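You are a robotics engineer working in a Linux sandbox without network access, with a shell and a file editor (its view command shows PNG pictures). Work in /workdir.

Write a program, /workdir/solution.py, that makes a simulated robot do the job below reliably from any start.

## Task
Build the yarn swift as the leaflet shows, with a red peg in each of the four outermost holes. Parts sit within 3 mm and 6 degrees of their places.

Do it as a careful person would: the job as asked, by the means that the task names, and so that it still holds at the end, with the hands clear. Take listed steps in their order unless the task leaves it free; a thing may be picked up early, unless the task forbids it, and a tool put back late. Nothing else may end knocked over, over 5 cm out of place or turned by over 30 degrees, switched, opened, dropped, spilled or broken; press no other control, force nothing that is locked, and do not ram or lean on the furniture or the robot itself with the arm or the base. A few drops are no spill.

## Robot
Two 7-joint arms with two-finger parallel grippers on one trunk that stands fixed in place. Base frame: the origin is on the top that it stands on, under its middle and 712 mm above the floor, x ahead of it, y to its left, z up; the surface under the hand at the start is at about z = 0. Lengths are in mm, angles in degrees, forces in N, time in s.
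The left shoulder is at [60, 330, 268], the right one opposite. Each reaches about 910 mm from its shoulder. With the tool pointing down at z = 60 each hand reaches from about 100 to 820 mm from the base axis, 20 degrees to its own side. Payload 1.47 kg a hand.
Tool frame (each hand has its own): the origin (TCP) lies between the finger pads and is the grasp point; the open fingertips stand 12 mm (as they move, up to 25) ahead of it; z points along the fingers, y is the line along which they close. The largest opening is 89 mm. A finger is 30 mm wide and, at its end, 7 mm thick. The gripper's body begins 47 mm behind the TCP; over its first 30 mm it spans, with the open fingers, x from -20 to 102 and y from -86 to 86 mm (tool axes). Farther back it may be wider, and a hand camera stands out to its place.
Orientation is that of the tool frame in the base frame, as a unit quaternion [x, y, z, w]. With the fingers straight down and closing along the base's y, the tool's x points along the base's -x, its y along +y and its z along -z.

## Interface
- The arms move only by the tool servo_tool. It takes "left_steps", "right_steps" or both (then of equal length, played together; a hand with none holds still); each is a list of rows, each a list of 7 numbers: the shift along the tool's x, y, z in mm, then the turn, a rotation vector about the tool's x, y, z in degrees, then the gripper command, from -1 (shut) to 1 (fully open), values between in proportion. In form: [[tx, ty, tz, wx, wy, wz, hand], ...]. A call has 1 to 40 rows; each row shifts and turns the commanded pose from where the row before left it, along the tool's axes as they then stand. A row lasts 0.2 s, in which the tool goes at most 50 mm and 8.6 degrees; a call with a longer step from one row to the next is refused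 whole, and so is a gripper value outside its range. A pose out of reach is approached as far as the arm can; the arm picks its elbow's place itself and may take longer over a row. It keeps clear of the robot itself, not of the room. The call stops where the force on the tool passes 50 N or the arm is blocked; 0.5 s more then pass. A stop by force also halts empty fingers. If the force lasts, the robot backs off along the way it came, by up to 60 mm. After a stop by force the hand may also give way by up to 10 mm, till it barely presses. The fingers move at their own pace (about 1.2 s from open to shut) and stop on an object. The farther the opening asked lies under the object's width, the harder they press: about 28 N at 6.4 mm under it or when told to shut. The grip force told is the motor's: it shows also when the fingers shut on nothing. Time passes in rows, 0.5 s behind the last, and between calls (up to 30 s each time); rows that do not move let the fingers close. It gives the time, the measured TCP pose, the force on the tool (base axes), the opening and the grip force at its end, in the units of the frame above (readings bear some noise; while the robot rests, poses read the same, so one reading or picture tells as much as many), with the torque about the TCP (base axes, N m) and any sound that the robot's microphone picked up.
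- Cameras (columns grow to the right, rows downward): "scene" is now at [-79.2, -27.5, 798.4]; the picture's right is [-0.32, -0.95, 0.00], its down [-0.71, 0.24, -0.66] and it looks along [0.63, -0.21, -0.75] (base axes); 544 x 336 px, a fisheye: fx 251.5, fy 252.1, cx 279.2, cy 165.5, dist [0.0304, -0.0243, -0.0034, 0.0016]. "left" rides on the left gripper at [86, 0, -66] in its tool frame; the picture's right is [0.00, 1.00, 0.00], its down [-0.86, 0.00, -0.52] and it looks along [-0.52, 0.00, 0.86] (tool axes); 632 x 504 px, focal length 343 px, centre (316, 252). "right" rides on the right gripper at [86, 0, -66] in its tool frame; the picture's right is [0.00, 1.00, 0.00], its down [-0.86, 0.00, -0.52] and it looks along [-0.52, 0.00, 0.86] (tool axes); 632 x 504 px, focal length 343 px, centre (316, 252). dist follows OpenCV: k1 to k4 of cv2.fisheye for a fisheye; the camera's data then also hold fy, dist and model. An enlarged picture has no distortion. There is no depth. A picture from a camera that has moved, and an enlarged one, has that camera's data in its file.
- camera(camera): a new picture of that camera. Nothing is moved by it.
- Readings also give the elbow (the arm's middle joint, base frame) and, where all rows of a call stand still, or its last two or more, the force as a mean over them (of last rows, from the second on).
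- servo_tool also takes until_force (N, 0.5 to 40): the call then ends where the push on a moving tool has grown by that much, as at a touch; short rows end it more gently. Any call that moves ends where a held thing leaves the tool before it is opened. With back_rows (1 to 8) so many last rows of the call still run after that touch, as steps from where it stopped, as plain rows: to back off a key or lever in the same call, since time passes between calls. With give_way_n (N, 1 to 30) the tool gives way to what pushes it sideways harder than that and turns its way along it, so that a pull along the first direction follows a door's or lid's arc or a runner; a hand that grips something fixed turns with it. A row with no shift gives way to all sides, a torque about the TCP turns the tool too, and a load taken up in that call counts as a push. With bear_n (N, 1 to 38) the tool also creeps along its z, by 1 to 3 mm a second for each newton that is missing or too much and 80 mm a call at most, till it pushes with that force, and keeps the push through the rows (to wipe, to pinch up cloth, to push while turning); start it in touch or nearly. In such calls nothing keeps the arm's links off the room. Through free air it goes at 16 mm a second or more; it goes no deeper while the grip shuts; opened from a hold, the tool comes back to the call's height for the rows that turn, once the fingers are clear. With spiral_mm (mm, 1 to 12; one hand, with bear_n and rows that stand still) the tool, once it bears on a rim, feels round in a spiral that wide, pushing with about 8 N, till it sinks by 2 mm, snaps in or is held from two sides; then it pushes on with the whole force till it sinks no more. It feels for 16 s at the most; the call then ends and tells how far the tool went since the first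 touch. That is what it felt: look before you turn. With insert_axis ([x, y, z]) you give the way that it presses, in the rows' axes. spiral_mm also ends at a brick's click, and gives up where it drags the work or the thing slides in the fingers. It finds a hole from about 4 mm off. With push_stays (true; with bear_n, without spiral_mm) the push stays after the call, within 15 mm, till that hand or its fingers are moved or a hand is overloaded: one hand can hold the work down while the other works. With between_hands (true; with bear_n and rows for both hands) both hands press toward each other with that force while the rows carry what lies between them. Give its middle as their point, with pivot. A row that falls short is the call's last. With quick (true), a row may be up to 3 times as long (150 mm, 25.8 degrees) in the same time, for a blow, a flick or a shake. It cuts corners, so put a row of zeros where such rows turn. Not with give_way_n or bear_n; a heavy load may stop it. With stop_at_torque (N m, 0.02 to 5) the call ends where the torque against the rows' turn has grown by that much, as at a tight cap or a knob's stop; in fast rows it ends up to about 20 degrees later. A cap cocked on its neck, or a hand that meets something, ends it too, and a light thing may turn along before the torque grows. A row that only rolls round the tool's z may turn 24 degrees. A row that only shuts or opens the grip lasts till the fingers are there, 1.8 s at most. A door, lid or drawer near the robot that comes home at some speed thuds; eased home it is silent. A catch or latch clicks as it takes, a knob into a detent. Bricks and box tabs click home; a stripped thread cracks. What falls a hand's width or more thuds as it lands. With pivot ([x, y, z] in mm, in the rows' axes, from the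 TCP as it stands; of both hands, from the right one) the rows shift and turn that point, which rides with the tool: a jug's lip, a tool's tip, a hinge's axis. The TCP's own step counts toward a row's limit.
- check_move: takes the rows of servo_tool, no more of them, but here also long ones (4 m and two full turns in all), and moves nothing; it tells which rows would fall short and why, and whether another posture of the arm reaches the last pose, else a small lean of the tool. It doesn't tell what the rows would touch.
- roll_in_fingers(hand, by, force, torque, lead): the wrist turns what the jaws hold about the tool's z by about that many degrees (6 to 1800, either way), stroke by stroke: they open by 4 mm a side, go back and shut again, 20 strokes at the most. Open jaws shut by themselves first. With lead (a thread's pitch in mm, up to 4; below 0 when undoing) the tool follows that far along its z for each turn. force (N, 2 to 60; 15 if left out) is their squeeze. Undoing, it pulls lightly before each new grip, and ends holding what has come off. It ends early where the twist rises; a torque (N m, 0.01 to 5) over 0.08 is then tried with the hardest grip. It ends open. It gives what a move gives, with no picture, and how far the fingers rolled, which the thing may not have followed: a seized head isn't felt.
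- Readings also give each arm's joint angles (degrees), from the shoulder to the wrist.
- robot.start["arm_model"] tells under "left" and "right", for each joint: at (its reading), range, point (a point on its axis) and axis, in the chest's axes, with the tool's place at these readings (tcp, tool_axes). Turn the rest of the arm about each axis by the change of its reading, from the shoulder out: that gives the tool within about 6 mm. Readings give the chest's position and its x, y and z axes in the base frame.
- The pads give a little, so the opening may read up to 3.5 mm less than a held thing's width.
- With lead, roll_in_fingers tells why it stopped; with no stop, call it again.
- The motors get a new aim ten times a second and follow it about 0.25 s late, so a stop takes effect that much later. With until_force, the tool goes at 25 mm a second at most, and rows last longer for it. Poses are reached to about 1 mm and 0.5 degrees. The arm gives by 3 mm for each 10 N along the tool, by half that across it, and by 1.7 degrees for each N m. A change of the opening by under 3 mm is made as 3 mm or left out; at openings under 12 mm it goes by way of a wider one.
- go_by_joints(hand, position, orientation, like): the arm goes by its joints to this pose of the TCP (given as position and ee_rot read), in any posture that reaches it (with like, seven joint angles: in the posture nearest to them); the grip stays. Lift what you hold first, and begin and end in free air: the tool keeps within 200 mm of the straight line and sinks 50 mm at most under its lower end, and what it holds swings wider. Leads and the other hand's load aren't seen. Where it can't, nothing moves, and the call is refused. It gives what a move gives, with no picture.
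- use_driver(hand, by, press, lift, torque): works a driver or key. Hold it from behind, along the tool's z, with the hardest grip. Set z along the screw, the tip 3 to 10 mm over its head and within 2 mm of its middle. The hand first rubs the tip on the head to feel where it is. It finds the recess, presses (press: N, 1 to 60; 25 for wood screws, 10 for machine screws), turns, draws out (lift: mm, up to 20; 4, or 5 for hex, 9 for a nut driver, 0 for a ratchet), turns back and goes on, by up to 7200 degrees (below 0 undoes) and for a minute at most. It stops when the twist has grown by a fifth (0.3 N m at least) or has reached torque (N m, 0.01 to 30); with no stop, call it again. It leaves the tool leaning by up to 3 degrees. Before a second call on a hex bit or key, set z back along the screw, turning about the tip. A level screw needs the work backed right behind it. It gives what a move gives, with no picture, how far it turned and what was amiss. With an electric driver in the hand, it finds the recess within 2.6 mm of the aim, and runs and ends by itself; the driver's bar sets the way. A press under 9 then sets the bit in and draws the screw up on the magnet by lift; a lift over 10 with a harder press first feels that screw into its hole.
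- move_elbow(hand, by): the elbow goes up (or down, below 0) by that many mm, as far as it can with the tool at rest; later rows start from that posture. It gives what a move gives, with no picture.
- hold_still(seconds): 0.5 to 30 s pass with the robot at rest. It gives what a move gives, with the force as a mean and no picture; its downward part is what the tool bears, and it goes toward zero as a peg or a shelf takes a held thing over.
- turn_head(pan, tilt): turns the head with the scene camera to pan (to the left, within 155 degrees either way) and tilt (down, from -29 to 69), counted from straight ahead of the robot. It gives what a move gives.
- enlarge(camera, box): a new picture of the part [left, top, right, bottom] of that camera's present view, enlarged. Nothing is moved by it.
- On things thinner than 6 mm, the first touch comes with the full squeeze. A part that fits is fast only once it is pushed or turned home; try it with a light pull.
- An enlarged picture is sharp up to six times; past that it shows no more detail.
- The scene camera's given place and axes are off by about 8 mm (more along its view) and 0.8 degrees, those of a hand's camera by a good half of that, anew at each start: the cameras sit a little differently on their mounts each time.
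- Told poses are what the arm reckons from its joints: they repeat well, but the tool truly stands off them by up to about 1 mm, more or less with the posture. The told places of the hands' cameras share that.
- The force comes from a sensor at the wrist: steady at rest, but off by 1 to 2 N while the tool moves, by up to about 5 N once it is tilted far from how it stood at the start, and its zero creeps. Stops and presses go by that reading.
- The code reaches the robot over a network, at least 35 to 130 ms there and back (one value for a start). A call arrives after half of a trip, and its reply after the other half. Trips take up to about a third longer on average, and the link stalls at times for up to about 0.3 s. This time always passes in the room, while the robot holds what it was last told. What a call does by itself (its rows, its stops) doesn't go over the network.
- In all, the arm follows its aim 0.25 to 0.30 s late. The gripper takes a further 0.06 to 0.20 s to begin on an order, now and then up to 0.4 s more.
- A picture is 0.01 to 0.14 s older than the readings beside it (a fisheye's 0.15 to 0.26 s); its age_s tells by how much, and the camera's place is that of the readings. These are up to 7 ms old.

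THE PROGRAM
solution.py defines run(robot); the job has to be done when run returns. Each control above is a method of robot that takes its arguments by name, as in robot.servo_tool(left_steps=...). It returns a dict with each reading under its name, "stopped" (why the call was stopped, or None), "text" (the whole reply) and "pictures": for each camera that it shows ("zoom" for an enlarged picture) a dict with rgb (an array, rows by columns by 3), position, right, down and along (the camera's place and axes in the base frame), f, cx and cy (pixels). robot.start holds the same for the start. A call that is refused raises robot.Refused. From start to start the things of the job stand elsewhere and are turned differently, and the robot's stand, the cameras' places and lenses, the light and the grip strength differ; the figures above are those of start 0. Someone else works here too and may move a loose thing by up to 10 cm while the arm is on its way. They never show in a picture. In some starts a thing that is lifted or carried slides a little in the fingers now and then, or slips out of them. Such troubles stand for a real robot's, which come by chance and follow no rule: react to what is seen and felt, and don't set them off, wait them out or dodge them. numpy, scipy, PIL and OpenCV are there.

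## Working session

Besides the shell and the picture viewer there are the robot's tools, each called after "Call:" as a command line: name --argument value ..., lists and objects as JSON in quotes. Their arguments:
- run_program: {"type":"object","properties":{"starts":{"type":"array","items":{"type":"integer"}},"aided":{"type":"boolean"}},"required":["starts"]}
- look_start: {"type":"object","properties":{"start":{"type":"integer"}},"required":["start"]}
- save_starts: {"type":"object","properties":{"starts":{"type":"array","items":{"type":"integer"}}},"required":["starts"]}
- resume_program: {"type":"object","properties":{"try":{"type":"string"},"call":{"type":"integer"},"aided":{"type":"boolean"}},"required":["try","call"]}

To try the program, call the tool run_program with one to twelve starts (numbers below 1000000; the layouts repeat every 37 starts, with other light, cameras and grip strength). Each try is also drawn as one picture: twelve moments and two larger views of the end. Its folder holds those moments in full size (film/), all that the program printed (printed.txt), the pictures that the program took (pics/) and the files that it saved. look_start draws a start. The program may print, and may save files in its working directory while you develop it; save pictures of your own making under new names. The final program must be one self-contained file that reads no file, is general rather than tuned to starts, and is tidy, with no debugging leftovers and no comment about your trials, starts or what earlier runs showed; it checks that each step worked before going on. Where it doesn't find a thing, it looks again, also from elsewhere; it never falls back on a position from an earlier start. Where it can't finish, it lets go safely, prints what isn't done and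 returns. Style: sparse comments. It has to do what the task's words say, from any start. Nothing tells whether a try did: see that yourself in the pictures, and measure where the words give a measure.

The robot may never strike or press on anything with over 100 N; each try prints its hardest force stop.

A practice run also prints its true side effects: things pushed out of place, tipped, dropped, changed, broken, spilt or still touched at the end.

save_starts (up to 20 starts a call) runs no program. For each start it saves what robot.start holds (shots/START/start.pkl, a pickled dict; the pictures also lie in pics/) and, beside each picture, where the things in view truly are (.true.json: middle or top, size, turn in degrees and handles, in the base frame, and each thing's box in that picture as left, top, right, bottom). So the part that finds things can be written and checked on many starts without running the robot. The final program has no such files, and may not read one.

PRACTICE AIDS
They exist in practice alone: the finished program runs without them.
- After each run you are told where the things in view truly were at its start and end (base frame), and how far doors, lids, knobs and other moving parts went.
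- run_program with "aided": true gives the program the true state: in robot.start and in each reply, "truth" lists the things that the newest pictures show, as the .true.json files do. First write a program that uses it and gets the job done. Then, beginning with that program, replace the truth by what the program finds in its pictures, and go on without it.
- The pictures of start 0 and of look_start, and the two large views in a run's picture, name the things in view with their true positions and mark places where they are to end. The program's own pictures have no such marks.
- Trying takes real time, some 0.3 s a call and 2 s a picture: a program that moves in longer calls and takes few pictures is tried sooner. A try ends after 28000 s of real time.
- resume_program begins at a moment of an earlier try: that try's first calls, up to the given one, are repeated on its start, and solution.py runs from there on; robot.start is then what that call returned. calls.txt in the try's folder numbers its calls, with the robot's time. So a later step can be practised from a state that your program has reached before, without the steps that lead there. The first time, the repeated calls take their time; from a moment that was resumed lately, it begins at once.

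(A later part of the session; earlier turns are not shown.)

```bash
cd /workdir && cat src/g_handle.py
```

```text
# ---------------------------------------------------------------- handling

HOVER = 30
RESTING = 1.3  # a gap under a peg's shoulder that can't be told from none
FINGER_ROOM = ((24, 8), (12, 6), (12, 3), (7, 1.5), (4, 1))  # spare opening, margin; best first

Plan = namedtuple("Plan", "grip width spare way_out seat")


def is_upright(pose):
    return abs(pose[2, 2]) > 0.7


def grips(shape, pose):
    """Ways to hold a shape as it lies: cost, tool pose and the width between the fingers."""
    axes, leans, rolls = pose[:3, :3], (0, 15, 30, -15, -30), (0,)

    def pinch(origin, along, yaw, pitch, width, depth):
        corner = np.clip(pitch / 3, -15, 15)
        rise = (15 - abs(corner)) * abs(np.sin(np.radians(pitch)))
        return (origin @ tool_pose((along, 0, rise - depth), yaw, pitch)
                @ shift(-corner, 0, -finger_reach(width)))

    if shape.is_round and abs(axes[2, 2]) > 0.5:
        origin = pose @ turn(x=0 if axes[2, 2] > 0 else 180)
        width = 2 * shape.half[0]
        for yaw, pitch in itertools.product(range(0, 360, 15), leans):
            if shape is COLLAR:
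                yield abs(pitch) / 8, pinch(origin, 0, yaw, pitch, width, 7), width
            else:
                yield abs(pitch) / 8, origin @ tool_pose((0, 0, 33), yaw, pitch), width
        if abs(axes[2, 2]) > 0.9:
            return
    if shape.is_round:
        along, across = axes[:, 2], unit(np.cross(UP, axes[:, 2]))
        width, height = 2 * shape.half[0], shape.half[0]
        spots = (0,) if shape is COLLAR else (26, -47, *range(-40, 47, 12))
        leans, gaps, rolls = leans + (45, -45), (1.5, height - 2.5), (0, 8, -8, 15, -15, 23, -23)
    else:
        k = 1 if abs(axes[2, 1]) < abs(axes[2, 2]) else 2
        along, across = axes[:, 0], axes[:, k] * np.sign(np.cross(axes[:, 0], axes[:, k])[2])
        width, height = 2 * shape.half[k], shape.half[3 - k]
        spots = [side * (shape.half[1] + d) for d in range(23, int(0.7 * shape.half[0]), 15)
                 for side in (-1, 1)]
        gaps = (2.5, 6, height)
    origin = frame(np.column_stack([along, across, np.cross(along, across)]), pose[:3, 3])
    for spot, yaw, pitch, gap in itertools.product(spots, (0, 180), leans, gaps):
        if shape is PEG:
            width = 2 * np.interp(spot + np.arange(-15, 16), *shape.profile.T[::-1]).max()
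        depth = min(height - gaps[0], height - gap + abs(pitch) / 12)
        for roll in rolls if gap == gaps[-1] else (0,):
            yield (abs(pitch) / 6 + abs(roll) / 4 + abs(abs(spot) - abs(spots[0])) / 8 + gap / 2,
                   pinch(origin @ turn(x=roll), spot, yaw, pitch, width, depth), width)


def strokes(shape, pose):
    """Ways to move a shape under the shut fingers: its shift, theirs, and where they may press.

    A corner of the fingertips draws it along; a pin is moved sideways by rolling it under them.
    """
    def press(spot, yaw, pitch, corner):
        top = apply(pose, shape.axis * shape.half * spot)
        top[2] = body[norm((body - top)[:, :2]) < 12, 2].max()
        return tool_pose(top, yaw, pitch) @ shift(-corner, 0, -finger_reach(0))

    body, along = apply(pose, shape.body), heading(pose[:3, :3] @ shape.axis)
    corners = [press(spot, yaw, pitch, pitch / 2)
               for pitch in (30, -30) for spot in (0, 0.5, -0.5) for yaw in range(0, 360, 20)]
    for aside in range(0, 360, 90 if shape in PINS else 15):
        way = apply(turn(z=along + aside), X)
        if shape in PINS and aside % 180:
            for run in (22, 15, 10, 7):
                rolled = run * shape.half[0] / np.interp(0, *shape.profile.T[::-1])
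                yield way * rolled + 3 * UP, way * (rolled + run), [
                    shift(*way * (13 - run)) @ press(0.1, heading(way) + yaw, 0, 0)
                    for yaw in (*range(-50, 51, 10), *range(130, 231, 10))]
        else:
            yield from ((way * distance, way * distance, corners) for distance in (30, 70, 140))


def alike(shape):
    """The turns after which a shape looks the same."""
    flips = (0, 180) if shape is COLLAR else (0,)
    return [turn(z=spin) @ turn(x=flip)
            for spin in range(0, 360, 15 if shape.is_round else 180) for flip in flips]


class Handler(Bench):
    """Takes parts and puts them into seats."""

    def load(self, part, grip, width, sag=15):
        """The hand and the part in it, also where it would be after sliding down."""
        body = apply(inv(grip), part.shape.body)
        return np.vstack([hand_points(width), body, body[::3] + sag * Z])

    def puts(self, grip, seats):
        """For a grip: cost and seat of each way round in which the part can be put down."""
        for rank, seat in enumerate(seats):
            pose = seat.pose
            for symmetry in alike(seat.shape):
                put = pose @ symmetry @ grip
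                if angle(put[:3, 2], -UP) < 33 and abs(put[2, 1]) < 0.15:
                    cost = rank / 2 + self.arm.strain(put) + 20 * abs(put[2, 1])
                    if np.isfinite(cost):
                        yield cost, seat.turned(symmetry)

    def has_room(self, part, seat, grip, width, margin=5.0):
        way, hand = column(seat.pose @ grip, seat.depth + HOVER), hand_points(width + 7 + margin)
        return (is_clear(way, hand, self.things(part) + self.ground + seat.beside, 0.5)
                and is_clear(way, hand, self.fixtures + self.keep_out, margin))

    def way_out(self, part, pick, width):
        """Shifts that free a part: upward, and aside first if anything is over it."""
        body, load = part.shape.body, self.load(part, inv(part.pose) @ pick, width, 0)
        things, fixed = self.things(part), self.fixtures + self.keep_out
        rise = 25 + next((z for z in range(5, 120, 5)
                          if is_clear([lifted(part.pose, z)], body, things + self.ground, 2)), 5)
        if self.is_mounted(part):
            out = shift(*part.pose[:3, 2] * part.pose[2, 2] * 15)
            return [out, lifted(out, rise - 15)]
        up = column(lifted(pick, 10), 150)
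        if is_clear(up, load, fixed, 5) and is_clear(up, load, things, -1.5):
            return [shift(z=rise)]
        for margin, distance, slope, spare, direction in itertools.product(
                (1, -2), (15, 30, 60, 100), (0, 0.6), (3, 0), range(0, 360, 30)):
            aside = apply(turn(z=direction), (1, 0, slope)) * distance
            slide = [shift(*aside * t + 4 * UP) @ pick for t in np.linspace(0.3, 1, 6)]
            if (is_clear(slide, load, things + fixed, margin + spare)
                    and is_clear(column(lifted(slide[-1], 10), 150), load, things + fixed, 5)
                    and np.isfinite(self.arm.strain(slide[-1]))):
                return [shift(z=4), shift(*aside + 4 * UP), shift(*aside + rise * UP)]
        return None

    def jitter(self):
        """A chance cost that keeps a choice which fails from being made over and over."""
        return 3 * max(0, self.setbacks - 1) * RANDOM.random()

    def picks(self, part, pose):
        """Cost, tool pose, width and spare opening of each grip that has room if a part lies so."""
        solids = [s for s in self.obstacles(part) + self.helping if s is not self.leaflet_edge]
        for cost, pick, width in grips(part.shape, pose):
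            cost += self.arm.strain(pick) + self.jitter()
            if np.isfinite(cost) and is_clear([pick], hand_points(width), self.ground + solids, 0):
                way_in = [backed(pick, distance) for distance in range(0, 81, 16)]
                for cramp, (spare, margin) in enumerate(FINGER_ROOM):
                    hand = hand_points(width + spare)
                    # As a last resort, a fingertip may nudge the leaflet back a little.
                    nudge = max(0, margin - self.leaflet_edge.distance(apply(pick, hand)).min())
                    if (nudge <= 8 * (cramp == len(FINGER_ROOM) - 1)
                            and is_clear([pick], hand, self.ground, 0)
                            and is_clear(way_in, hand, solids, margin)):
                        yield cost + 1.5 * cramp + 3 * nudge, pick, width, spare
                        break

    def plan(self, part, seats):
        """A grip and a seat such that the arm can take the part and put it there."""
        arm, picks, options = self.arm, list(self.picks(part, part.pose)), []
        for n, (cost, pick, _, _) in enumerate(picks):
            grip, spin = inv(part.pose) @ pick, arm.to_polar(pick)[3]
            for put_cost, seat in self.puts(grip, seats):
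                spinning = abs(arm.to_polar(seat.pose @ grip)[3] - spin) / 150
                options.append((cost + put_cost + spinning, n, seat))
        failures = np.zeros(len(picks))
        for _, n, seat in sorted(options, key=lambda option: option[0]):
            _, pick, width, spare = picks[n]
            grip = inv(part.pose) @ pick
            if failures[n] >= 4 or not self.has_room(part, seat, grip, width):
                continue
            way_out = self.way_out(part, pick, width)
            approach = way_out and next(self.free_routes(backed(pick, 80), width + spare), None)
            carry = approach and next(self.routes(
                way_out[-1] @ pick, lifted(seat.pose @ grip, seat.depth + HOVER),
                self.load(part, grip, width), self.obstacles(part)), None)
            if carry and arm.can_follow(approach, [pick], carry, [seat.pose @ grip]):
                note('plan', part.name, '%.1f' % picks[n][0], failures.sum(), spare, way_out[-1][:3, 3], arm.to_polar(pick), arm.to_polar(seat.pose @ grip), 'z %.0f' % carry[0][2, 3])  #D
                return Plan(grip, width, spare, way_out, seat)
            failures[n] += 1 if approach and arm.can_follow(approach, [pick]) else 4
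            if np.count_nonzero(failures) > 30:
                break
        note('no plan', part.name, len(picks), len(options), failures.sum())  #D
        return None

    def take(self, part, plan):
        arm, views = self.arm, []
        arm.set_fingers(plan.width + plan.spare)
        if not self.go(backed(part.pose @ plan.grip, 80)):
            raise Trouble(f"there is no way to the {part.name}")
        doubtful = not part.shape.is_round or part.shape is SPINDLE and not is_upright(part.pose)
        for distance in (40, 0):
            views.append(arm.look())
            views.append(arm.zoom(views[-1], part.centre, 55))
            if not (self.locate(part, [part.pose], views)
                    and support([(views[-2], part.shape, part.pose, self.hiding(part))]) > 0.5
                    or self.helping):
                self.forget(part)
                raise Trouble(f"the {part.name} isn't where it was seen")
            pick, top = part.pose @ plan.grip, part.pose[:, 2]
            if doubtful and not distance and not self.helping:
                self.locate(part, [part.pose, part.pose @ turn(x=180)], views[1::2])
                if top @ part.pose[:, 2] < 0:
                    raise Trouble(f"the {part.name} lies the other way up")
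            arm.move([backed(pick, distance + 38), backed(pick, distance)], stride=5, touch=6)
            if arm.pose[2, 3] > pick[2, 3] + distance + 3:
                raise Trouble(f"the fingers met something above the {part.name}")
        arm.shut(plan.width)
        note('shut', arm.opening, plan.width, moved(part.pose @ plan.grip, arm.pose))  #D
        self.held, self.width, self.in_hand = part, arm.opening, inv(arm.pose) @ part.pose
        self.in_hand[1, 3] = 0
        self.dismiss_helper()
        way_out = [step @ arm.pose for step in plan.way_out]
        if any(hole.is_near(part, 30, 20, 42) for hole in self.holes):
            arm.move(way_out[:1], stride=1)
        arm.move(way_out, stride=10)
        self.close_look(None, apply(arm.pose, self.in_hand[:3, 3]))

    def is_holding(self):
        return self.held is not None and self.arm.opening > self.width - 8

    def measure_held(self, views):
        """Sees how the part sits in the fingers, in which it may have slid or swung."""
        part, tool = self.held, self.arm.pose
        if not self.is_holding():
            raise Trouble(f"the {part.name} slipped out of the fingers")
        pads = tool @ shift(z=finger_reach(self.width) - 10)
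        play = 1.5 if part.shape.is_round else 0.4
        sigma = (3, 0.5, 3, play, 4, play)
        part.pose = tool @ self.in_hand
        slid = [shift(z=-drop) @ pads @ turn(y=swing) @ inv(pads) @ part.pose
                for drop in (0, 7, 14, 21, 28, -7) for swing in range(-28, 29, 7)]
        unmoved = support([(view, part.shape, part.pose, self.hiding(part)) for view in views])
        # The spindle mirrors what is near it, so only a clearly better fit means that it moved.
        least = max(ENOUGH, unmoved + (0.07 if part.shape is SPINDLE else -0.02))
        share = self.locate(part, [part.pose], views, sigma, pads, least) or unmoved
        if share < SURE and not (self.locate(part, slid + [part.pose], views, sigma, pads, least)
                                 or share > ENOUGH):
            raise Trouble(f"the {part.name} can't be made out in the fingers")
        self.in_hand = inv(tool) @ part.pose

    def measure_swift(self, base, views):
        """Measures the feet, then the arms, which turn and rock; tells whether the base is seen."""
        built = self.built_parts()
        stages = [(built[:2], built, (1, 1, 0.5, 0, 0, 0.1 if built[4:] else 0.3)),
                  (built[4:], built[4:], (1.5, 1.5, 0.3, 1, 1, 1.5))]
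        for bar in sorted(built[4:6], key=lambda bar: bar is base) if built[5:] else ():
            group = [bar] + self.pegs_in(bar)
            stages.append((group, group, (0.5, 0.5, 0.3, 0.5, 2, 1)))
        for group, movers, sigma in stages:
            if group:
                items = [(part.shape, part.pose, self.hiding(part)) for part in group]
                share, motion = fit(items, views, level(group[0].pose), sigma)
                note('swift', group[0].name, len(group), '%.2f' % share, moved(group[0].pose, motion @ group[0].pose), truth(group[0], motion @ group[0].pose))  #D
                for part in movers if share > ENOUGH else ():
                    part.pose = motion @ part.pose
        return share > FAINT

    def close_look(self, base, point):
        """Measures the held part and its base in the same pictures; tells if the base was seen."""
        view = self.arm.look()
        views = [view, self.arm.zoom(view, point, 55)]
        self.measure_held(views)
        return base is None or self.measure_swift(base, views)

    def carry(self, seat):
        part, grip = self.held, inv(self.in_hand)
        return self.travel(self.routes(self.arm.pose, lifted(seat.pose @ grip, seat.depth + HOVER),
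                                       self.load(part, grip, self.width), self.obstacles(part)),
                           [seat.pose @ grip], 30)

    def align(self, seat):
        """Brings the held part to just above the mouth of its seat."""
        part, arm = self.held, self.arm
        bottom = -Z * part.shape.half[2]
        for attempt in range(9):
            if not self.close_look(seat.base, apply(seat.pose, bottom) + UP * (seat.depth + 15)):
                raise Trouble("the swift isn't as it was seen")
            goal = lifted(seat.pose, seat.depth + 4)
            if seat.base and part.shape in THREADED:
                goal[:2, 3] = apply(self.spindle.pose, Z * SPINDLE.half[2])[:2]
            error = apply(goal, bottom) - apply(part.pose, bottom)
            askew = norm(untwist(goal @ inv(part.pose))[3:])
            note('align', error, '%.1f' % askew)  #D
            if norm(error[:2]) < 0.5 + 0.1 * attempt and abs(error[2]) < 1.5 and askew < 1.2:
                return
            if not self.has_room(part, seat, inv(self.in_hand), self.width, 0):
                raise Trouble(f"the {part.name} sits too far askew in the fingers")
            target = goal @ inv(self.in_hand)
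            if arm.move([lifted(target, max(6, -error[2])), target], stride=4, touch=8):
                arm.move([lifted(arm.pose, 15)], stride=8)
        raise Trouble(f"the {part.name} can't be lined up")

    def shoulder_gap(self, seat):
        """How far a peg has still to go into its hole; infinite unless it is straight in it."""
        peg = self.held
        if not self.close_look(seat.base, seat.pose[:3, 3] - 20 * UP):
            return np.inf
        eye, mouth = apply(inv(peg.pose), [(self.arm.pose @ CAMERA_MOUNT)[:3, 3], apply(
            seat.base.pose @ seat.offset, PEG_SHOULDER * Z)])
        # A second measure of the mouth: where the line of sight to it meets the peg's axis.
        sight = mouth - eye
        met = eye - sight * (eye[:2] @ sight[:2]) / (sight[:2] @ sight[:2])
        gap = PEG_SHOULDER - (met[2] + mouth[2]) / 2
        note('gap %.1f (%.1f) z %.1f miss %.1f off %.1f' % (gap, PEG_SHOULDER - met[2], peg.centre[2], norm(met[:2]), norm(mouth[:2])), truth(peg, peg.pose))  #D
        is_in = norm(met[:2]) < 1.4 and norm(mouth[:2]) < 2.5 and gap < seat.depth - 2
        return gap if is_in and angle(peg.pose[:3, 2], UP) < 2.2 else np.inf

    def drop_to(self, height):
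        """How far the held part's middle is above a height."""
        return (self.arm.pose @ self.in_hand)[2, 3] - height

    def zigzag(self, seat, start, end, inward=0.0):
        """Takes the held peg from one height to another, swaying so that its arm doesn't cling."""
        drops = self.drop_to(np.linspace(start, end, max(5, int(abs(end - start) / 0.3))))
        left = np.arange(len(drops))[::-1]
        sways = np.minimum(1.6, 0.35 * left) * (-1) ** left - inward * (1 - left / left[0]) ** 2
        outward = seat.base.pose[:3, 0] * np.sign(seat.offset[0, 3])
        self.arm.move([shift(*sway * outward - drop * UP) @ self.arm.pose
                       for sway, drop in zip(sways, drops)], 1.5, touch=5)

    def gap_at(self, seat, height):
        for tolerance in (0.3, 0.5, 0.6, 0.7):
            if abs(self.drop_to(height)) > tolerance:
                self.arm.move([lifted(self.arm.pose, -0.85 * self.drop_to(height))], 1.5, touch=5)
        return self.shoulder_gap(seat)

    def settle(self, seat, resting):
        """Lowers an entered peg in stages; tells whether its shoulder came to rest on the arm."""
        rest, before = self.true_place(seat)[2, 3] - 0.35, -np.inf
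        for rock in (TEAL_ROCK, 0, -TEAL_ROCK) if seat.base.shape is TEAL_ARM else (0, -0.8):
            gap = self.gap_at(seat, rest + rock)
            if resting < gap < np.inf and not rock:
                self.zigzag(seat, rest + 0.5, rest)
                gap = self.gap_at(seat, rest)
            if gap == np.inf:
                break
            now = self.held.centre[2] - gap
            if before - now > 1.4:  # the arm gave way, and may want to come back up
                if self.gap_at(seat, before + 0.5) < resting + 0.3:
                    return True
                gap = self.gap_at(seat, rest + rock)
            if gap < resting - rock / 4:
                return True
            before = now
        return False

    def lower_peg(self, seat, resting):
        """Works a peg into its hole until its shoulder just rests, or else out again.

        The arms tip at the least push, and if they rock they throw the pegs out.
        """
        mouth = seat.pose[2, 3] + seat.depth
        # Drawn outward by its first peg, the teal arm would slip off the collar's rim.
        is_first = seat.base.shape is TEAL_ARM and not any(map(self.is_filled, self.holes[2:]))
        excess = norm((seat.pose[:3, 3] - self.foot.centre)[:2]) - PEG_HOLES[-1]
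        self.zigzag(seat, mouth + 2, mouth - 6, is_first * np.clip(excess + 0.3, 0, 1))
        if self.shoulder_gap(seat) < np.inf:
            self.straighten(seat)
            if self.settle(seat, resting):
                return True
        self.zigzag(seat, self.held.centre[2], mouth + 1)
        return False

    def lower(self, seat, attempt):
        """Lowers the held part until it rests; tells whether it went into its seat."""
        part, arm = self.held, self.arm
        if seat.base and part.shape is PEG:
            return self.lower_peg(seat, RESTING + 0.4 * attempt)
        end = shift(*self.true_place(seat)[:3, 3] - 1.5 * UP - part.centre) @ arm.pose
        touched = arm.move([end], stride=2, touch=5)
        for way in (X, -X, Y, -Y, 2 * X, -2 * X, 2 * Y, -2 * Y):
            left = arm.pose[2, 3] - end[2, 3]
            if not touched or left < 3.5 or not seat.depth:
                break
            aside = shift(*seat.pose[:3, :3] @ way * 0.8) @ end
            touched = arm.move([lifted(aside, left), lifted(aside, left - 3), end], 2, touch=7)
        self.close_look(seat.base, seat.pose[:3, 3] - UP * part.shape.half[2] / 2)
        note('lowered', touched, arm.pose[:3, 3] - end[:3, 3], untwist(inv(seat.pose) @ part.pose))  #D
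        return seat.is_near(part, 4, 5)

    def true_place(self, seat):
        """A seat's pose if the spindle stands straight and the arms lie as in the leaflet."""
        if seat.base is None:
            return seat.pose
        hub = lifted(level(self.foot.pose), JIG[2, 3] - self.foot.centre[2])
        yaw = 45 * round(heading((inv(hub) @ seat.base.pose)[:, 0]) / 45)
        return hub @ shift(z=ARM_HEIGHT * (seat.base is not self.foot)) @ turn(z=yaw) @ seat.offset

    def straighten(self, seat):
        """Draws the entered part, and with it the spindle and the arms, over its true place."""
        part, arm, hub = self.held, self.arm, self.foot.centre
        is_last = self.loose_parts() == [part]
        slack = 6 if part.shape is PEG and not is_last else 1
        for _ in range(3):
            place, rotor = self.true_place(seat), self.built_parts()[4:]
            error = (place[:3, 3] - part.centre) * (1, 1, 0)
            swing = 0 if part.shape.is_round else heading((place @ inv(level(part.pose)))[:, 0])
            path = [shift(*error) @ swung(part.centre, swing) @ arm.pose]
            for bar in rotor[:2] if is_last else ():
                lag = wrap(heading(bar.pose[:, 0]) - heading(self.stack[3].pose[:, 0]), 90)
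                note('lag', bar.name, '%.2f' % lag)  #D
                if bar is not seat.base and abs(lag) > 0.5:
                    path.insert(0, swung(hub, -np.sign(lag) * LAP_PLAY) @ path[0])
            note('straighten', error, '%.2f' % swing)  #D
            if norm(error) < slack and abs(swing) < 0.3 and len(path) == 1 or not is_clear(
                    path, hand_points(self.width + 12), self.fixtures + self.keep_out, 1):
                return
            arm.move(path, stride=1.5, touch=4)
            if norm(error) > 4 and part.shape is PEG:
                swing = heading(place[:3, 3] - hub) - heading(part.centre - hub)
            for other in rotor if abs(swing) > LAP_PLAY else ():
                other.pose = swung(hub, swing) @ other.pose
            self.close_look(seat.base, place[:3, 3])

    def release(self):
        part, self.held = self.held, None
        self.arm.set_fingers(self.arm.opening + 12)
        self.arm.move([lifted(self.arm.pose, 60)], stride=15)
        return part

    def insert(self, seat):
        """Puts the part that hovers over its seat into it, and sees that it stays there."""
        part, arm = self.held, self.arm
        for attempt in range(3):
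            self.align(seat)
            above = lifted(arm.pose, 5)
            if self.lower(seat, attempt):
                break
            arm.move([above], stride=2)
        else:
            raise Trouble(f"the {part.name} doesn't go in")
        if seat.base and part.shape in THREADED:
            self.straighten(seat)
        self.release()
        view = arm.look()
        views = [view, arm.zoom(view, part.centre, 60)]
        if seat.base:
            self.measure_swift(seat.base, views)
        if not self.locate(part, [seat.pose], views):
            part.pose = None
            raise Trouble(f"the {part.name} isn't where it was put")
        if seat.base and part.shape in (COLLAR, PLAIN_ARM):
            self.track(self.spindle, views)

    def fetch(self, part, plan):
        self.take(part, plan)
        if not self.carry(plan.seat):
            raise Trouble(f"there is no way for the {part.name}")

    def transfer(self, part, seats):
        """Moves a part into one of the seats; tells whether there was a way to try."""
        plan = self.plan(part, seats)
        if plan:
            self.fetch(part, plan)
            self.insert(plan.seat)
            self.arm.raise_elbow()
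        return plan is not None

    def drags(self, part):
        """Paths on which the shut fingers bring a part to where it has more grips."""
        solids, options = self.obstacles(part) + self.ground, []
        for motion, stroke, presses in strokes(part.shape, part.pose):
            places = [shift(*motion * t) @ part.pose for t in np.linspace(0.2, 1, 9)]
            if is_clear(places, part.shape.body, solids, -3):
                count = len(list(itertools.islice(self.picks(part, places[-1]), 30)))
                if count > 1:
                    cost = abs(norm(motion) - 30) / 30 - count / 6 + self.jitter()
                    options.append((cost, stroke, presses))
        for _, stroke, presses in sorted(options, key=lambda option: option[0]):
            paths = (column(press, 80)[::-1]
                     + [shift(*stroke * t) @ press for t in np.linspace(0, 1, 12)]
                     + column(shift(*stroke) @ press, 80) for press in presses)
            yield from itertools.islice(
                (path for path in paths if max(map(self.arm.strain, path[::6])) < 8
                 and is_clear(path, hand_points(0), solids, 1)), 0, 12, 4)

    def drag(self, part):
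        """Draws a part out of a corner; tells whether there was a way to try."""
        arm = self.arm
        for path in itertools.islice(self.drags(part), 10):
            arm.set_fingers(0)
            if self.travel(self.free_routes(path[0], 0), path, 45):
                note('drag', part.name, arm.to_polar(path[0]), moved(path[0], path[-1]))  #D
                if arm.move([lifted(path[0], -50), lifted(path[0], -86)], stride=3, touch=4):
                    arm.move([arm.pose] * 5 + [path[-1] @ inv(path[0]) @ arm.pose], stride=1.5,
                             bear_n=6, insert_axis=(-arm.pose[2, :3]).tolist())
                arm.move([lifted(arm.pose, 80)], stride=15)
                self.take_stock(self.survey())
                return True
        return False

    def station(self, roll=0, radius=555, height=230, lean=90):
        """Where the other hand holds a part: level, and pointing along the mat."""
        azimuth = -65 * np.sign(self.idle.base[1])
        return self.idle.from_polar((azimuth, radius, height, 0, 0, -lean)) @ turn(z=roll)

    def helper_path(self):
        midway = self.station(0, 400, 300, 45)
        return (self.idle.sweep(self.parked, midway)[::2]
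                + self.idle.sweep(midway, self.station(0, 510))[::2])

    def dismiss_helper(self):
        if self.helping:
            helper, self.helping = self.idle, []
            helper.set_fingers(50)
            helper.move([helper.pose @ shift(z=-45)], stride=15)
            helper.move(self.helper_path()[::-1])

    def hand_over(self, seat, before, after):
        """Gives the hovering part to the other hand, which then rolls it over."""
        part, arm, helper = self.held, self.arm, self.idle
        self.close_look(None, seat.pose[:3, 3] + HOVER * UP)
        if not self.has_room(part, seat, inv(self.in_hand), self.width, 0):
            raise Trouble(f"the {part.name} sits too far askew in the fingers")
        arm.move([seat.pose @ inv(self.in_hand)], stride=10)
        self.helping = hand_solids(self.station(after), 25)
        helper.set_fingers(50)
        helper.move(self.helper_path() + [self.station(before, 510)])
        helper.move([self.station(before)], stride=5, touch=10)
        helper.shut(2 * part.shape.half.min())
        self.release()
        arm.move([lifted(arm.pose, 70)])
        helper.move([self.station(0), self.station(after)])
        part.pose = self.station(after) @ inv(self.station(before)) @ seat.pose

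    def turn_over(self, part):
        """Leaves a part right way up in the other hand; tells whether there was a way to try."""
        is_pin = part.shape in PINS
        upright = level(self.station() @ turn(y=-90)) @ (
            shift(12, 0, 28) if is_pin else shift(part.shape.half[0] - 10))
        for before, after in itertools.permutations((0, 90, -90), 2):
            if part.shape is not COLLAR and is_pin == (after == 0):
                offered = self.station(before) @ inv(self.station(after)) @ upright
                plan = self.plan(part, [Seat(part.shape, None, offered, 0,
                                             hand_solids(self.station(before), 50))])
                if plan:
                    self.fetch(part, plan)
                    self.hand_over(plan.seat, before, after)
                    return True
        return False
```

```bash
cd /workdir && cat src/f_bench.py
```

```text
# ---------------------------------------------------------------- the bench

FAINT, ENOUGH, SURE = 0.45, 0.58, 0.78  # shares of a shape's edges that the pictures bear out


class Part:
    def __init__(self, name, shape, pose=None):
        self.name, self.shape, self.pose = name, shape, pose

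    @property
    def solids(self):
        return [] if self.pose is None else [s.moved(self.pose) for s in self.shape.solids]

    @property
    def centre(self):
        return self.pose[:3, 3]


def level(pose):
    return shift(*pose[:3, 3]) @ turn(z=heading(pose[:, 0]))


class Seat:
    """A place for a part: on which other part, how placed on that, and how far it slides in."""

    def __init__(self, shape, base, offset, depth=0, beside=()):
        self.shape, self.base, self.offset, self.depth = shape, base, offset, depth
        self.beside = list(beside)

    def turned(self, symmetry):
        return Seat(self.shape, self.base, self.offset @ symmetry, self.depth, self.beside)

    @property
    def pose(self):
        if self.base is None:
            return self.offset
        if self.base.pose is None:
            return None
        pose = level(self.base.pose) @ self.offset
        return lifted(pose, (self.base.pose @ self.offset - pose)[2, 3])

    def is_near(self, part, across=8.0, along=100.0, tilt=20.0):
        if part.shape is not self.shape or part.pose is None or self.pose is None:
            return False
        off = inv(self.pose if self.base is None else self.base.pose @ self.offset) @ part.pose
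        upright = abs(off[2, 2]) if self.shape is COLLAR else off[2, 2]
        return norm(off[:2, 3]) < across and abs(off[2, 3]) < along \
            and upright > np.cos(np.radians(tilt))

    def holds(self, part):
        along = 4.0 if self.shape is PEG else 2.5
        tilt = 8.0 if self.shape is TEAL_ARM else 5.0  # a single peg may tip it
        return self.is_near(part, 4.5, along, tilt) and (self.shape.is_round or abs(
            wrap(heading(part.pose[:, 0]) - heading(self.pose[:, 0]), 180)) < 20)

    def leaning(self):
        """Poses of a pin that stands askew here."""
        tip = shift(z=self.shape.half[2])
        return [self.pose @ inv(tip) @ shift(z=tilt / 3) @ turn(z=way) @ turn(x=tilt) @ tip
                for tilt in range(6, 40, 4) for way in range(0, 360, 10)]


def loose_play(shape):
    """How far a searched pose may be off, in mm and degrees."""
    return 3, 3, 2, 3, 3, 0 if shape.is_round else 2


def is_green(tones):
    return (tones[..., 0] < -0.13) & (tones[..., 1] < -0.05) & (tones[..., 1] > -0.4)


def table_grid(pitch):
    x, y = np.meshgrid(np.arange(0, 520, pitch), np.arange(-1000, 1000, pitch))
    return np.stack([x, y, np.full(x.shape, MAT_TOP)], -1)


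def largest_patch(mask):
    mask = cv2.morphologyEx(mask.astype(np.uint8), cv2.MORPH_OPEN, np.ones((3, 3)))
    count, labels = cv2.connectedComponents(cv2.dilate(mask, np.ones((15, 15))))
    return (labels == np.bincount(labels.ravel(), mask.ravel(), count).argmax()) & (mask > 0)


def mat_from_head(robot):
    """Roughly where the green mat lies."""
    grid = table_grid(5)
    for pan in (0, -35, 35):
        robot.turn_head(pan=pan, tilt=62)
        robot.hold_still(seconds=0.5)
        picture = robot.camera(camera="scene")["pictures"]["scene"]
        axes = np.array([picture[k] for k in ("right", "down", "along")])
        rays = (grid - picture["position"]) @ axes.T
        off_axis = np.arctan2(norm(rays[..., :2]), rays[..., 2])[..., None]
        pixels = unit(rays[..., :2]) * off_axis * picture["f"] + (picture["cx"], picture["cy"])
        rgb = cv2.blur(np.asarray(picture["rgb"], np.float32), (3, 3))
        mat = largest_patch(is_green(log_tones(cv2.remap(rgb, np.float32(pixels), None,
                                                         cv2.INTER_LINEAR))))
        if mat.sum() > 800:
            return grid[mat]
    raise Trouble("the green mat is not in sight")


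def mat_in_views(views):
    """The pose that covers most green, and the share of the mat that is seen green there."""
    grid, found = table_grid(4), []
    for yaw in range(-10, 11):
        turned = shift(265) @ turn(z=yaw) @ shift(-265)
        green = np.zeros(grid.shape[:2], bool)
        for view in views:
            pixels = np.float32(view.project(apply(turned, grid)))
            green |= is_green(cv2.remap(view.tones, pixels, None, cv2.INTER_NEAREST))
        share = cv2.blur(cv2.blur(np.float32(green), (71, 191)), (5, 5))
        centre = apply(turned, grid.reshape(-1, 3)[share.argmax()])
        found.append((shift(*centre[:2]) @ turn(z=yaw), share.max()))
    return max(found, key=lambda result: result[1])


class Bench:
    """What is known of the things on the table, and the means to look at them and move there."""

    def __init__(self, robot):
        self.robot, self.arm, self.held = robot, None, None
        self.parts, self.stack, self.holes = [], [], []
        self.helping = []  # the other hand's solids, while it is over the mat
        self.false_finds = []
        self.most_built = self.setbacks = self.undoings = 0

    def start(self):
        readings = dict(self.robot.start)
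        arms = [Arm(self.robot, name, readings) for name in ("left", "right")]
        patch = mat_from_head(self.robot)
        side = np.sign(patch[:, 1].mean())
        self.arm, self.idle = arms if side > 0 else arms[::-1]
        inner_end = side * np.percentile(side * patch[:, 1], 0.5)
        self.board = shift(np.percentile(patch[:, 0], 99) - 138, inner_end + side * 380)
        note('head', self.board[:3, 3])  #D
        self.park_idle_arm(-side)
        self.furnish()
        self.arm.move([lifted(self.arm.pose, max(0, 330 - self.arm.pose[2, 3]))])
        for _ in range(3):
            views = self.survey()
            self.board, share = mat_in_views(views)
            note('mat', untwist(self.board), share)  #D
            self.furnish()
            if share > 0.65 and self.calibrate(views):
                break
        else:
            raise Trouble("the board could not be measured")
        tones = np.vstack([view.tones[is_green(view.tones)] for view in views])
        self.tint = np.median(tones, 0)
        self.list_parts()
        self.take_stock(views)

    def list_parts(self):
        self.foot = foot = Part("bottom foot", BOTTOM_FOOT, self.board @ JIG)
        self.spindle = Part("spindle", SPINDLE, self.board @ SPINDLE_STAND)
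        plain, teal = Part("plain arm", PLAIN_ARM), Part("teal arm", TEAL_ARM)
        self.parts = [foot, Part("cross foot", CROSS_FOOT), self.spindle, Part("collar", COLLAR),
                      plain, teal] + [Part("peg", PEG, self.board @ at) for at in PEG_STANDS]
        self.stack = [Seat(CROSS_FOOT, foot, turn(z=90), 24),
                      Seat(SPINDLE, foot, shift(z=36), 20),
                      Seat(COLLAR, foot, shift(z=23), 68),
                      Seat(PLAIN_ARM, foot, shift(z=ARM_HEIGHT) @ turn(z=45), 46),
                      Seat(TEAL_ARM, plain, turn(z=90), 46)]
        self.holes = [Seat(PEG, bar, shift(side * PEG_HOLES[-1], 0, 40), 15)
                      for bar in (plain, teal) for side in (-1, 1)]

    def park_idle_arm(self, side):
        idle = self.idle
        outward = np.clip(side * (self.board[1, 3] - idle.base[1]) + 720, 0, 250)
        away = idle.to_polar(idle.pose)
        away[1], away[2] = min(away[1], 480), max(away[2], 300)
        away = idle.from_polar(away)
        azimuth = side * np.degrees(np.arcsin(outward / 300))
        self.parked = idle.from_polar((azimuth, 300, 330, 0, 0, 0))
        idle.move([away] + idle.sweep(away, self.parked)[::2])

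    def furnish(self):
        """The things that stay put: table and mat, stands, leaflet, walls, the robot itself."""
        def on_board(solids):
            return [solid.moved(self.board) for solid in solids]

        self.ground = [box((-1500, 1500), (-1500, 1500), (-200, 0))]
        self.ground += on_board([box((-140, 140), (-380, 380), (-100, MAT_TOP))])
        self.stands = [Seat(PEG, None, self.board @ at, 15) for at in PEG_STANDS]
        self.stands.append(Seat(SPINDLE, None, self.board @ SPINDLE_STAND, 22))
        self.blocks = on_board(
            [Solid(shift(*stand[:2, 3], 14), (12, 12, 8)) for stand in PEG_STANDS] +
            [Solid(shift(*SPINDLE_STAND[:2, 3], 17), (13, 13, 11))] +
            [box((-6, 46), (s * 98, s * 117), (6, 16)) for s in (-1, 1)])
        leaflet = [box((0, 40), (-213, 213), (-20, 40)), box((-4, 12), (-213, 213), (60, 304))]
        self.fixtures = on_board([solid.moved(shift(149) @ turn(y=28)) for solid in leaflet])
        self.leaflet_edge = self.fixtures[0]
        self.fixtures += [post(-15, 0, 50, (0, 90)), post(-25, 0, 50, (90, 800))]
        self.keep_out = on_board([box((270, 600), (-1500, 1500), (170, 900)),
                                  box((370, 600), (-1500, 1500), (0, 900)),
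                                  box((240, 600), (-212, 212), (0, 120)),
                                  box((-600, 600), (890, 1200), (0, 900))])
        self.keep_out.append(post(-10, 0, 61, (0, 95)))
        for x, y, _ in (self.arm.base, self.idle.base):
            self.fixtures += [post(x, y, 63, (0, 12)), post(x, y, 47, (0, 330)),
                              box((x - 150, x), (y - 35, y + 35), (0, 80))]
            self.keep_out += [post(x, y, 69, (0, 330)),
                              box((x - 150, x + 80), (y - 35, y + 35), (34, 90))]
        if self.idle.pose[2, 3] < 400:
            self.keep_out.append(box((-300, 105), (-90, 90), (-500, 15)).moved(self.idle.pose))

    def things(self, *but):
        return self.blocks + [s for part in self.parts if part not in but for s in part.solids]

    def hiding(self, *but):
        return self.things(*but) + self.fixtures + self.helping

    def obstacles(self, *but):
        return self.things(*but) + self.fixtures + self.keep_out

    def routes(self, start, end, points, solids, floor=0.0):
        """Ways up, round the arm's base and down again, the lowest first."""
        lowest = max(start[2, 3], floor)
        rooms = [solid.distance(apply(start, points)).min() for solid in solids]
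        untouched = [solid for solid, room in zip(solids, rooms) if room > 0]
        solids = [solid.grown(min(0, room - 3)) if solid in self.keep_out else solid
                  for solid, room in zip(solids, rooms)]
        for margin, rise in itertools.product((15, 7), (0, 20, 45, 75, 110, 160, 220)):
            a = lifted(start, lowest + rise - start[2, 3])
            b = lifted(end, max(0, lowest + rise - end[2, 3]))
            if not (is_clear(column(start, a[2, 3] - start[2, 3]), points, untouched, 0.0)
                    and is_clear(column(end, b[2, 3] - end[2, 3]), points, solids, 1.0)):
                continue
            for lag, bulge in itertools.product((0, 35, -35), (0, 40, -40, 90, -90, -170)):
                sweep = self.arm.sweep(a, b, bulge, lag)
                steps = np.arange(len(sweep))
                margins = np.minimum(margin, 2 + 5 * np.minimum(steps, steps[::-1]))
                if is_clear(sweep, points, solids + self.ground, margins) and (
                        bulge == lag == 0 or np.isfinite(max(map(self.arm.strain, sweep[1:-1])))):
                    yield sweep[::2] + [end]

    def free_routes(self, end, opening):
        start = self.arm.pose
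        floor = 200 if norm(start[:2, 3] - end[:2, 3]) > 60 else 0
        return self.routes(start, end, hand_points(opening), self.obstacles() + self.helping, floor)

    def travel(self, routes, onward, stride):
        """Takes the first route that the arm can follow and go on from; tells if there is one."""
        for path in itertools.islice(routes, 8):
            if self.arm.can_follow(path, onward):
                self.arm.move(path, stride)
                return True
        note('no way')  #D
        return False

    def go(self, end):
        return (np.isfinite(self.arm.strain(end))
                and self.travel(self.free_routes(end, self.arm.opening), [], 45))

    def ease_shoulder(self):
        """Unwinds a shoulder that heads for its stops, from where the upper arm stands upright."""
        arm, azimuth = self.arm, -55 * np.sign(self.arm.base[1])
        if abs(arm.joints[2]) > 55 and self.go(arm.from_polar((azimuth, 480, 330, 0, 0, 0))):
            arm.raise_elbow()
            note('unwind', arm.joints)  #D
            for radius in (440, 380):
                arm.unwind(azimuth, radius, 330)
            note('unwound', arm.joints)  #D

    def survey(self, x=115, spin=None, span=330):
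        """Views from above along the board; with a spin, from the side."""
        self.ease_shoulder()
        spots = [apply(self.board, (x, y, 330)) for y in np.linspace(-span, span, 3 + span // 200)]
        if self.arm.pose[1, 3] > self.board[1, 3]:
            spots.reverse()
        self.arm.set_fingers(89)
        views = [self.arm.look() for spot in spots
                 if self.go(tool_pose(spot, heading(spot - self.arm.base) + spin if spin else 0))]
        if not views:
            raise Trouble("the hand can't get to where it sees the board")
        return views

    def calibrate(self, far_views):
        """Finds the camera's mount error and the board from the mat's outline and grid."""
        near_views, error = [], self.arm.mount_error
        for y, spin in ((60, 110), (0, 0), (-60, -110)):
            spot = apply(self.board, (40, y, 200))
            if self.go(tool_pose(spot, heading(spot - self.arm.base) + spin)):
                if not spin:
                    self.arm.raise_elbow()
                near_views.append(self.arm.look())
        all_views = far_views + near_views
        outline = [(MAT_EDGE, np.eye(4)), (BOTTOM_FOOT, JIG)] + [(PEG, p) for p in PEG_STANDS]

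        def refine(guess, views, shapes, reaches, sigma=(4, 4, 8, 0.5, 0.5, 0.5, 1, 1, 0, 0, 0, 1)):
            def layout(x):
                error[:] = (guess + x)[:6]
                board = self.board @ twist((guess + x)[6:])
                return [(view, shape, board @ at, ()) for view in views for shape, at in shapes]
            return guess + adjust(layout, sigma, reaches)

        for ahead in (0, -12, 12) if near_views[1:] else ():
            # Seen from all round, the mount error cancels out in the board's mean place.
            x = ahead * np.eye(12)[6]
            x = np.mean([refine(x, [view], outline, (25, 10, 4), (0,) * 6 + (10, 10, 6, 0, 0, 1))
                         for view in near_views], 0)
            x[8] = 0
            x = refine(x, all_views, outline, (16, 8, 4, 1.5))
            x = refine(x, all_views, [(MAT_GRID, np.eye(4))], (1.5, 1.5))
            board = self.board @ twist(x[6:])
            grid, foot = np.transpose([[support([(view, MAT_GRID, board, ())]),
                                        support([(view, BOTTOM_FOOT, board @ JIG, ())])]
                                       for view in near_views])
            rim = support([(view, MAT_EDGE, board, ()) for view in all_views])
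            note('cal', x, untwist(board), grid, foot, '%.2f' % rim)  #D
            if grid.min() > 0.3 and rim > 0.3 and np.median(foot) > FAINT:
                self.board = board
                self.furnish()
                return True
        return False

    def follow_board(self, views):
        """The board lies loose: if it was pushed, all that is on it is looked for further on."""
        board, others = self.board, self.hiding()
        for shape, reaches in ((MAT_EDGE, (20, 8, 3, 1)), (MAT_GRID, (1.5, 1.5))):
            share, motion = fit([(shape, board, others)], views, board, (6, 6, 0, 0, 0, 1), reaches)
            board = motion @ board
        note('board', '%.2f' % share, moved(self.board, board))  #D
        if share > 0.35:
            for part in self.parts:
                if part.pose is not None:
                    part.pose = board @ inv(self.board) @ part.pose
            self.board = board
            self.furnish()

    def fits(self, part, guesses, views, sigma=None, pivot=None):
        """The support and the pose found near each guess, the best first."""
        shape, others = part.shape, self.hiding(part)
        sigma = sigma or ((3, 3, 1.5, 1.5, 1.5, 0) if shape.is_round else (3, 3, 1.5, 0.7, 1, 2))
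        found = []
        for guess in guesses:
            share, motion = fit([(shape, guess, others)], views,
                                guess if pivot is None else pivot, sigma)
            found.append((share, motion @ guess))
        return sorted(found, key=lambda result: -result[0])

    def locate(self, part, guesses, views, sigma=None, pivot=None, least=ENOUGH):
        """Takes the pose near the guesses that the views bear out best; gives its support, or 0."""
        for share, pose in self.fits(part, guesses, views, sigma, pivot)[:1]:
            note('locate' if share > least else 'MISS', part.name, [v.id for v in views], len(guesses), '%.2f' % share, moved(guesses[0] if part.pose is None else part.pose, pose), truth(part, pose))  #D
            if share > least:
                part.pose = pose
                return share
        return 0.0

    def track(self, part, views):
        return part.pose is not None and self.locate(part, [part.pose], views)

    def inspect(self, part, guess, far_views):
        """Looks from near by, if the hand gets there, whether a part lies as guessed."""
        arm, centre, views = self.arm, guess[:3, 3], []
        offset = (centre - arm.base) * (1, 1, 0)
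        x, y, _ = arm.base + unit(offset) * np.clip(norm(offset), 220, 620)
        for aside, spin in itertools.product((0, 100), (45, -45, 0, 110, -110)):
            spot = np.array([min(x + aside, self.board[0, 3] + 115), y, 200])
            if len(views) < 2 and self.go(tool_pose(spot, heading(spot - arm.base) + spin)):
                views.append(arm.zoom(arm.look(), centre, part.shape.half.max() + 25))
        return self.locate(part, [guess, guess @ turn(x=180)], views or far_views,
                           loose_play(part.shape), least=0.68)

    def find(self, part, views):
        """Searches the views for a part: first where it belongs, then however it may lie."""
        shape = part.shape
        seats = [seat for seat in self.stack + self.holes + self.stands
                 if seat.shape is shape and seat.pose is not None
                 and not any(map(seat.is_near, self.parts))]
        yaws = range(-15, 16, 3) if shape is PLAIN_ARM else (0,)
        if self.locate(part, [seat.pose @ turn(z=yaw) for seat in seats for yaw in yaws], views):
            return
        twins = [solid for other in self.parts if other.shape.colour == shape.colour
                 for solid in other.solids]
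        evidence = [Evidence(view, shape.colour, self.tint, self.things(), self.fixtures + twins)
                    for view in views]
        corners = np.array([(-90, -650), (600, 650)]) + (0, self.board[1, 3])
        guesses = search(shape, evidence, lying(shape, evidence, *corners))
        if shape is PEG:
            guesses += search(shape, evidence, [pose for seat in seats for pose in seat.leaning()])
        if shape is not COLLAR:
            guesses += [guess @ turn(x=180) for guess in guesses]
        if shape is SPINDLE:
            guesses += search_by_top(shape, evidence, *corners)
        bearers = self.hiding() + self.ground
        found = [(share, pose) for share, pose in self.fits(part, guesses, views, loose_play(shape))
                 if share > 0.35 and not is_clear([pose], shape.body, bearers, 8)
                 and is_clear([pose], np.zeros((1, 3)), self.keep_out, -10)]
        for _ in range(min(3, len(found))):
            share, pose = max(((share - self.doubt(shape, pose), pose) for share, pose in found),
                              key=lambda result: result[0])
            note('find', part.name, len(guesses), '%.2f' % share, truth(part, pose))  #D
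            if share > SURE and shape is not SPINDLE:
                part.pose = pose
            if part.pose is not None or share < 0.2 or self.inspect(part, pose, views):
                return
            self.false_finds.append((shape, pose))

    def doubt(self, shape, pose):
        return 0.3 * any(other is shape and norm(place[:3, 3] - pose[:3, 3]) < 8
                         for other, place in self.false_finds)

    def forget(self, part):
        self.false_finds.append((part.shape, part.pose))
        part.pose = None

    def is_mounted(self, part):
        """Whether a part is on the hub, or stands in a hole or a stand, however badly."""
        return norm((part.centre - self.foot.centre)[:2]) < 8 or any(
            seat.is_near(part, 30, 20, 42) for seat in self.holes + self.stands)

    def is_filled(self, seat):
        return any(seat.holds(part) for part in self.parts if part is not self.held)

    def steps_done(self):
        return max((n for n, seat in enumerate(self.stack, 1) if self.is_filled(seat)), default=0)

    def built_parts(self):
        pegs = [part for part in self.parts
                if part is not self.held and any(hole.holds(part) for hole in self.holes)]
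        return self.parts[:self.steps_done() + 1] + pegs

    def pegs_in(self, bar):
        return [peg for peg in self.built_parts()[6:]
                if abs(apply(inv(bar.pose), peg.centre)[1]) < 30]

    def loose_parts(self):
        built = self.built_parts()
        return [part for part in self.parts if part not in built]

    def take_stock(self, views):
        """Measures all parts anew. Those built in under the arms may be hidden, but can't leave."""
        self.follow_board(views)
        done = self.steps_done()
        captive = self.parts[:min(done + 1, 4)] if done else []
        lost = [part for part in self.parts if not self.track(part, views) and part not in captive]
        for part in lost:
            part.pose = None
        for part in lost:
            self.find(part, views)
```

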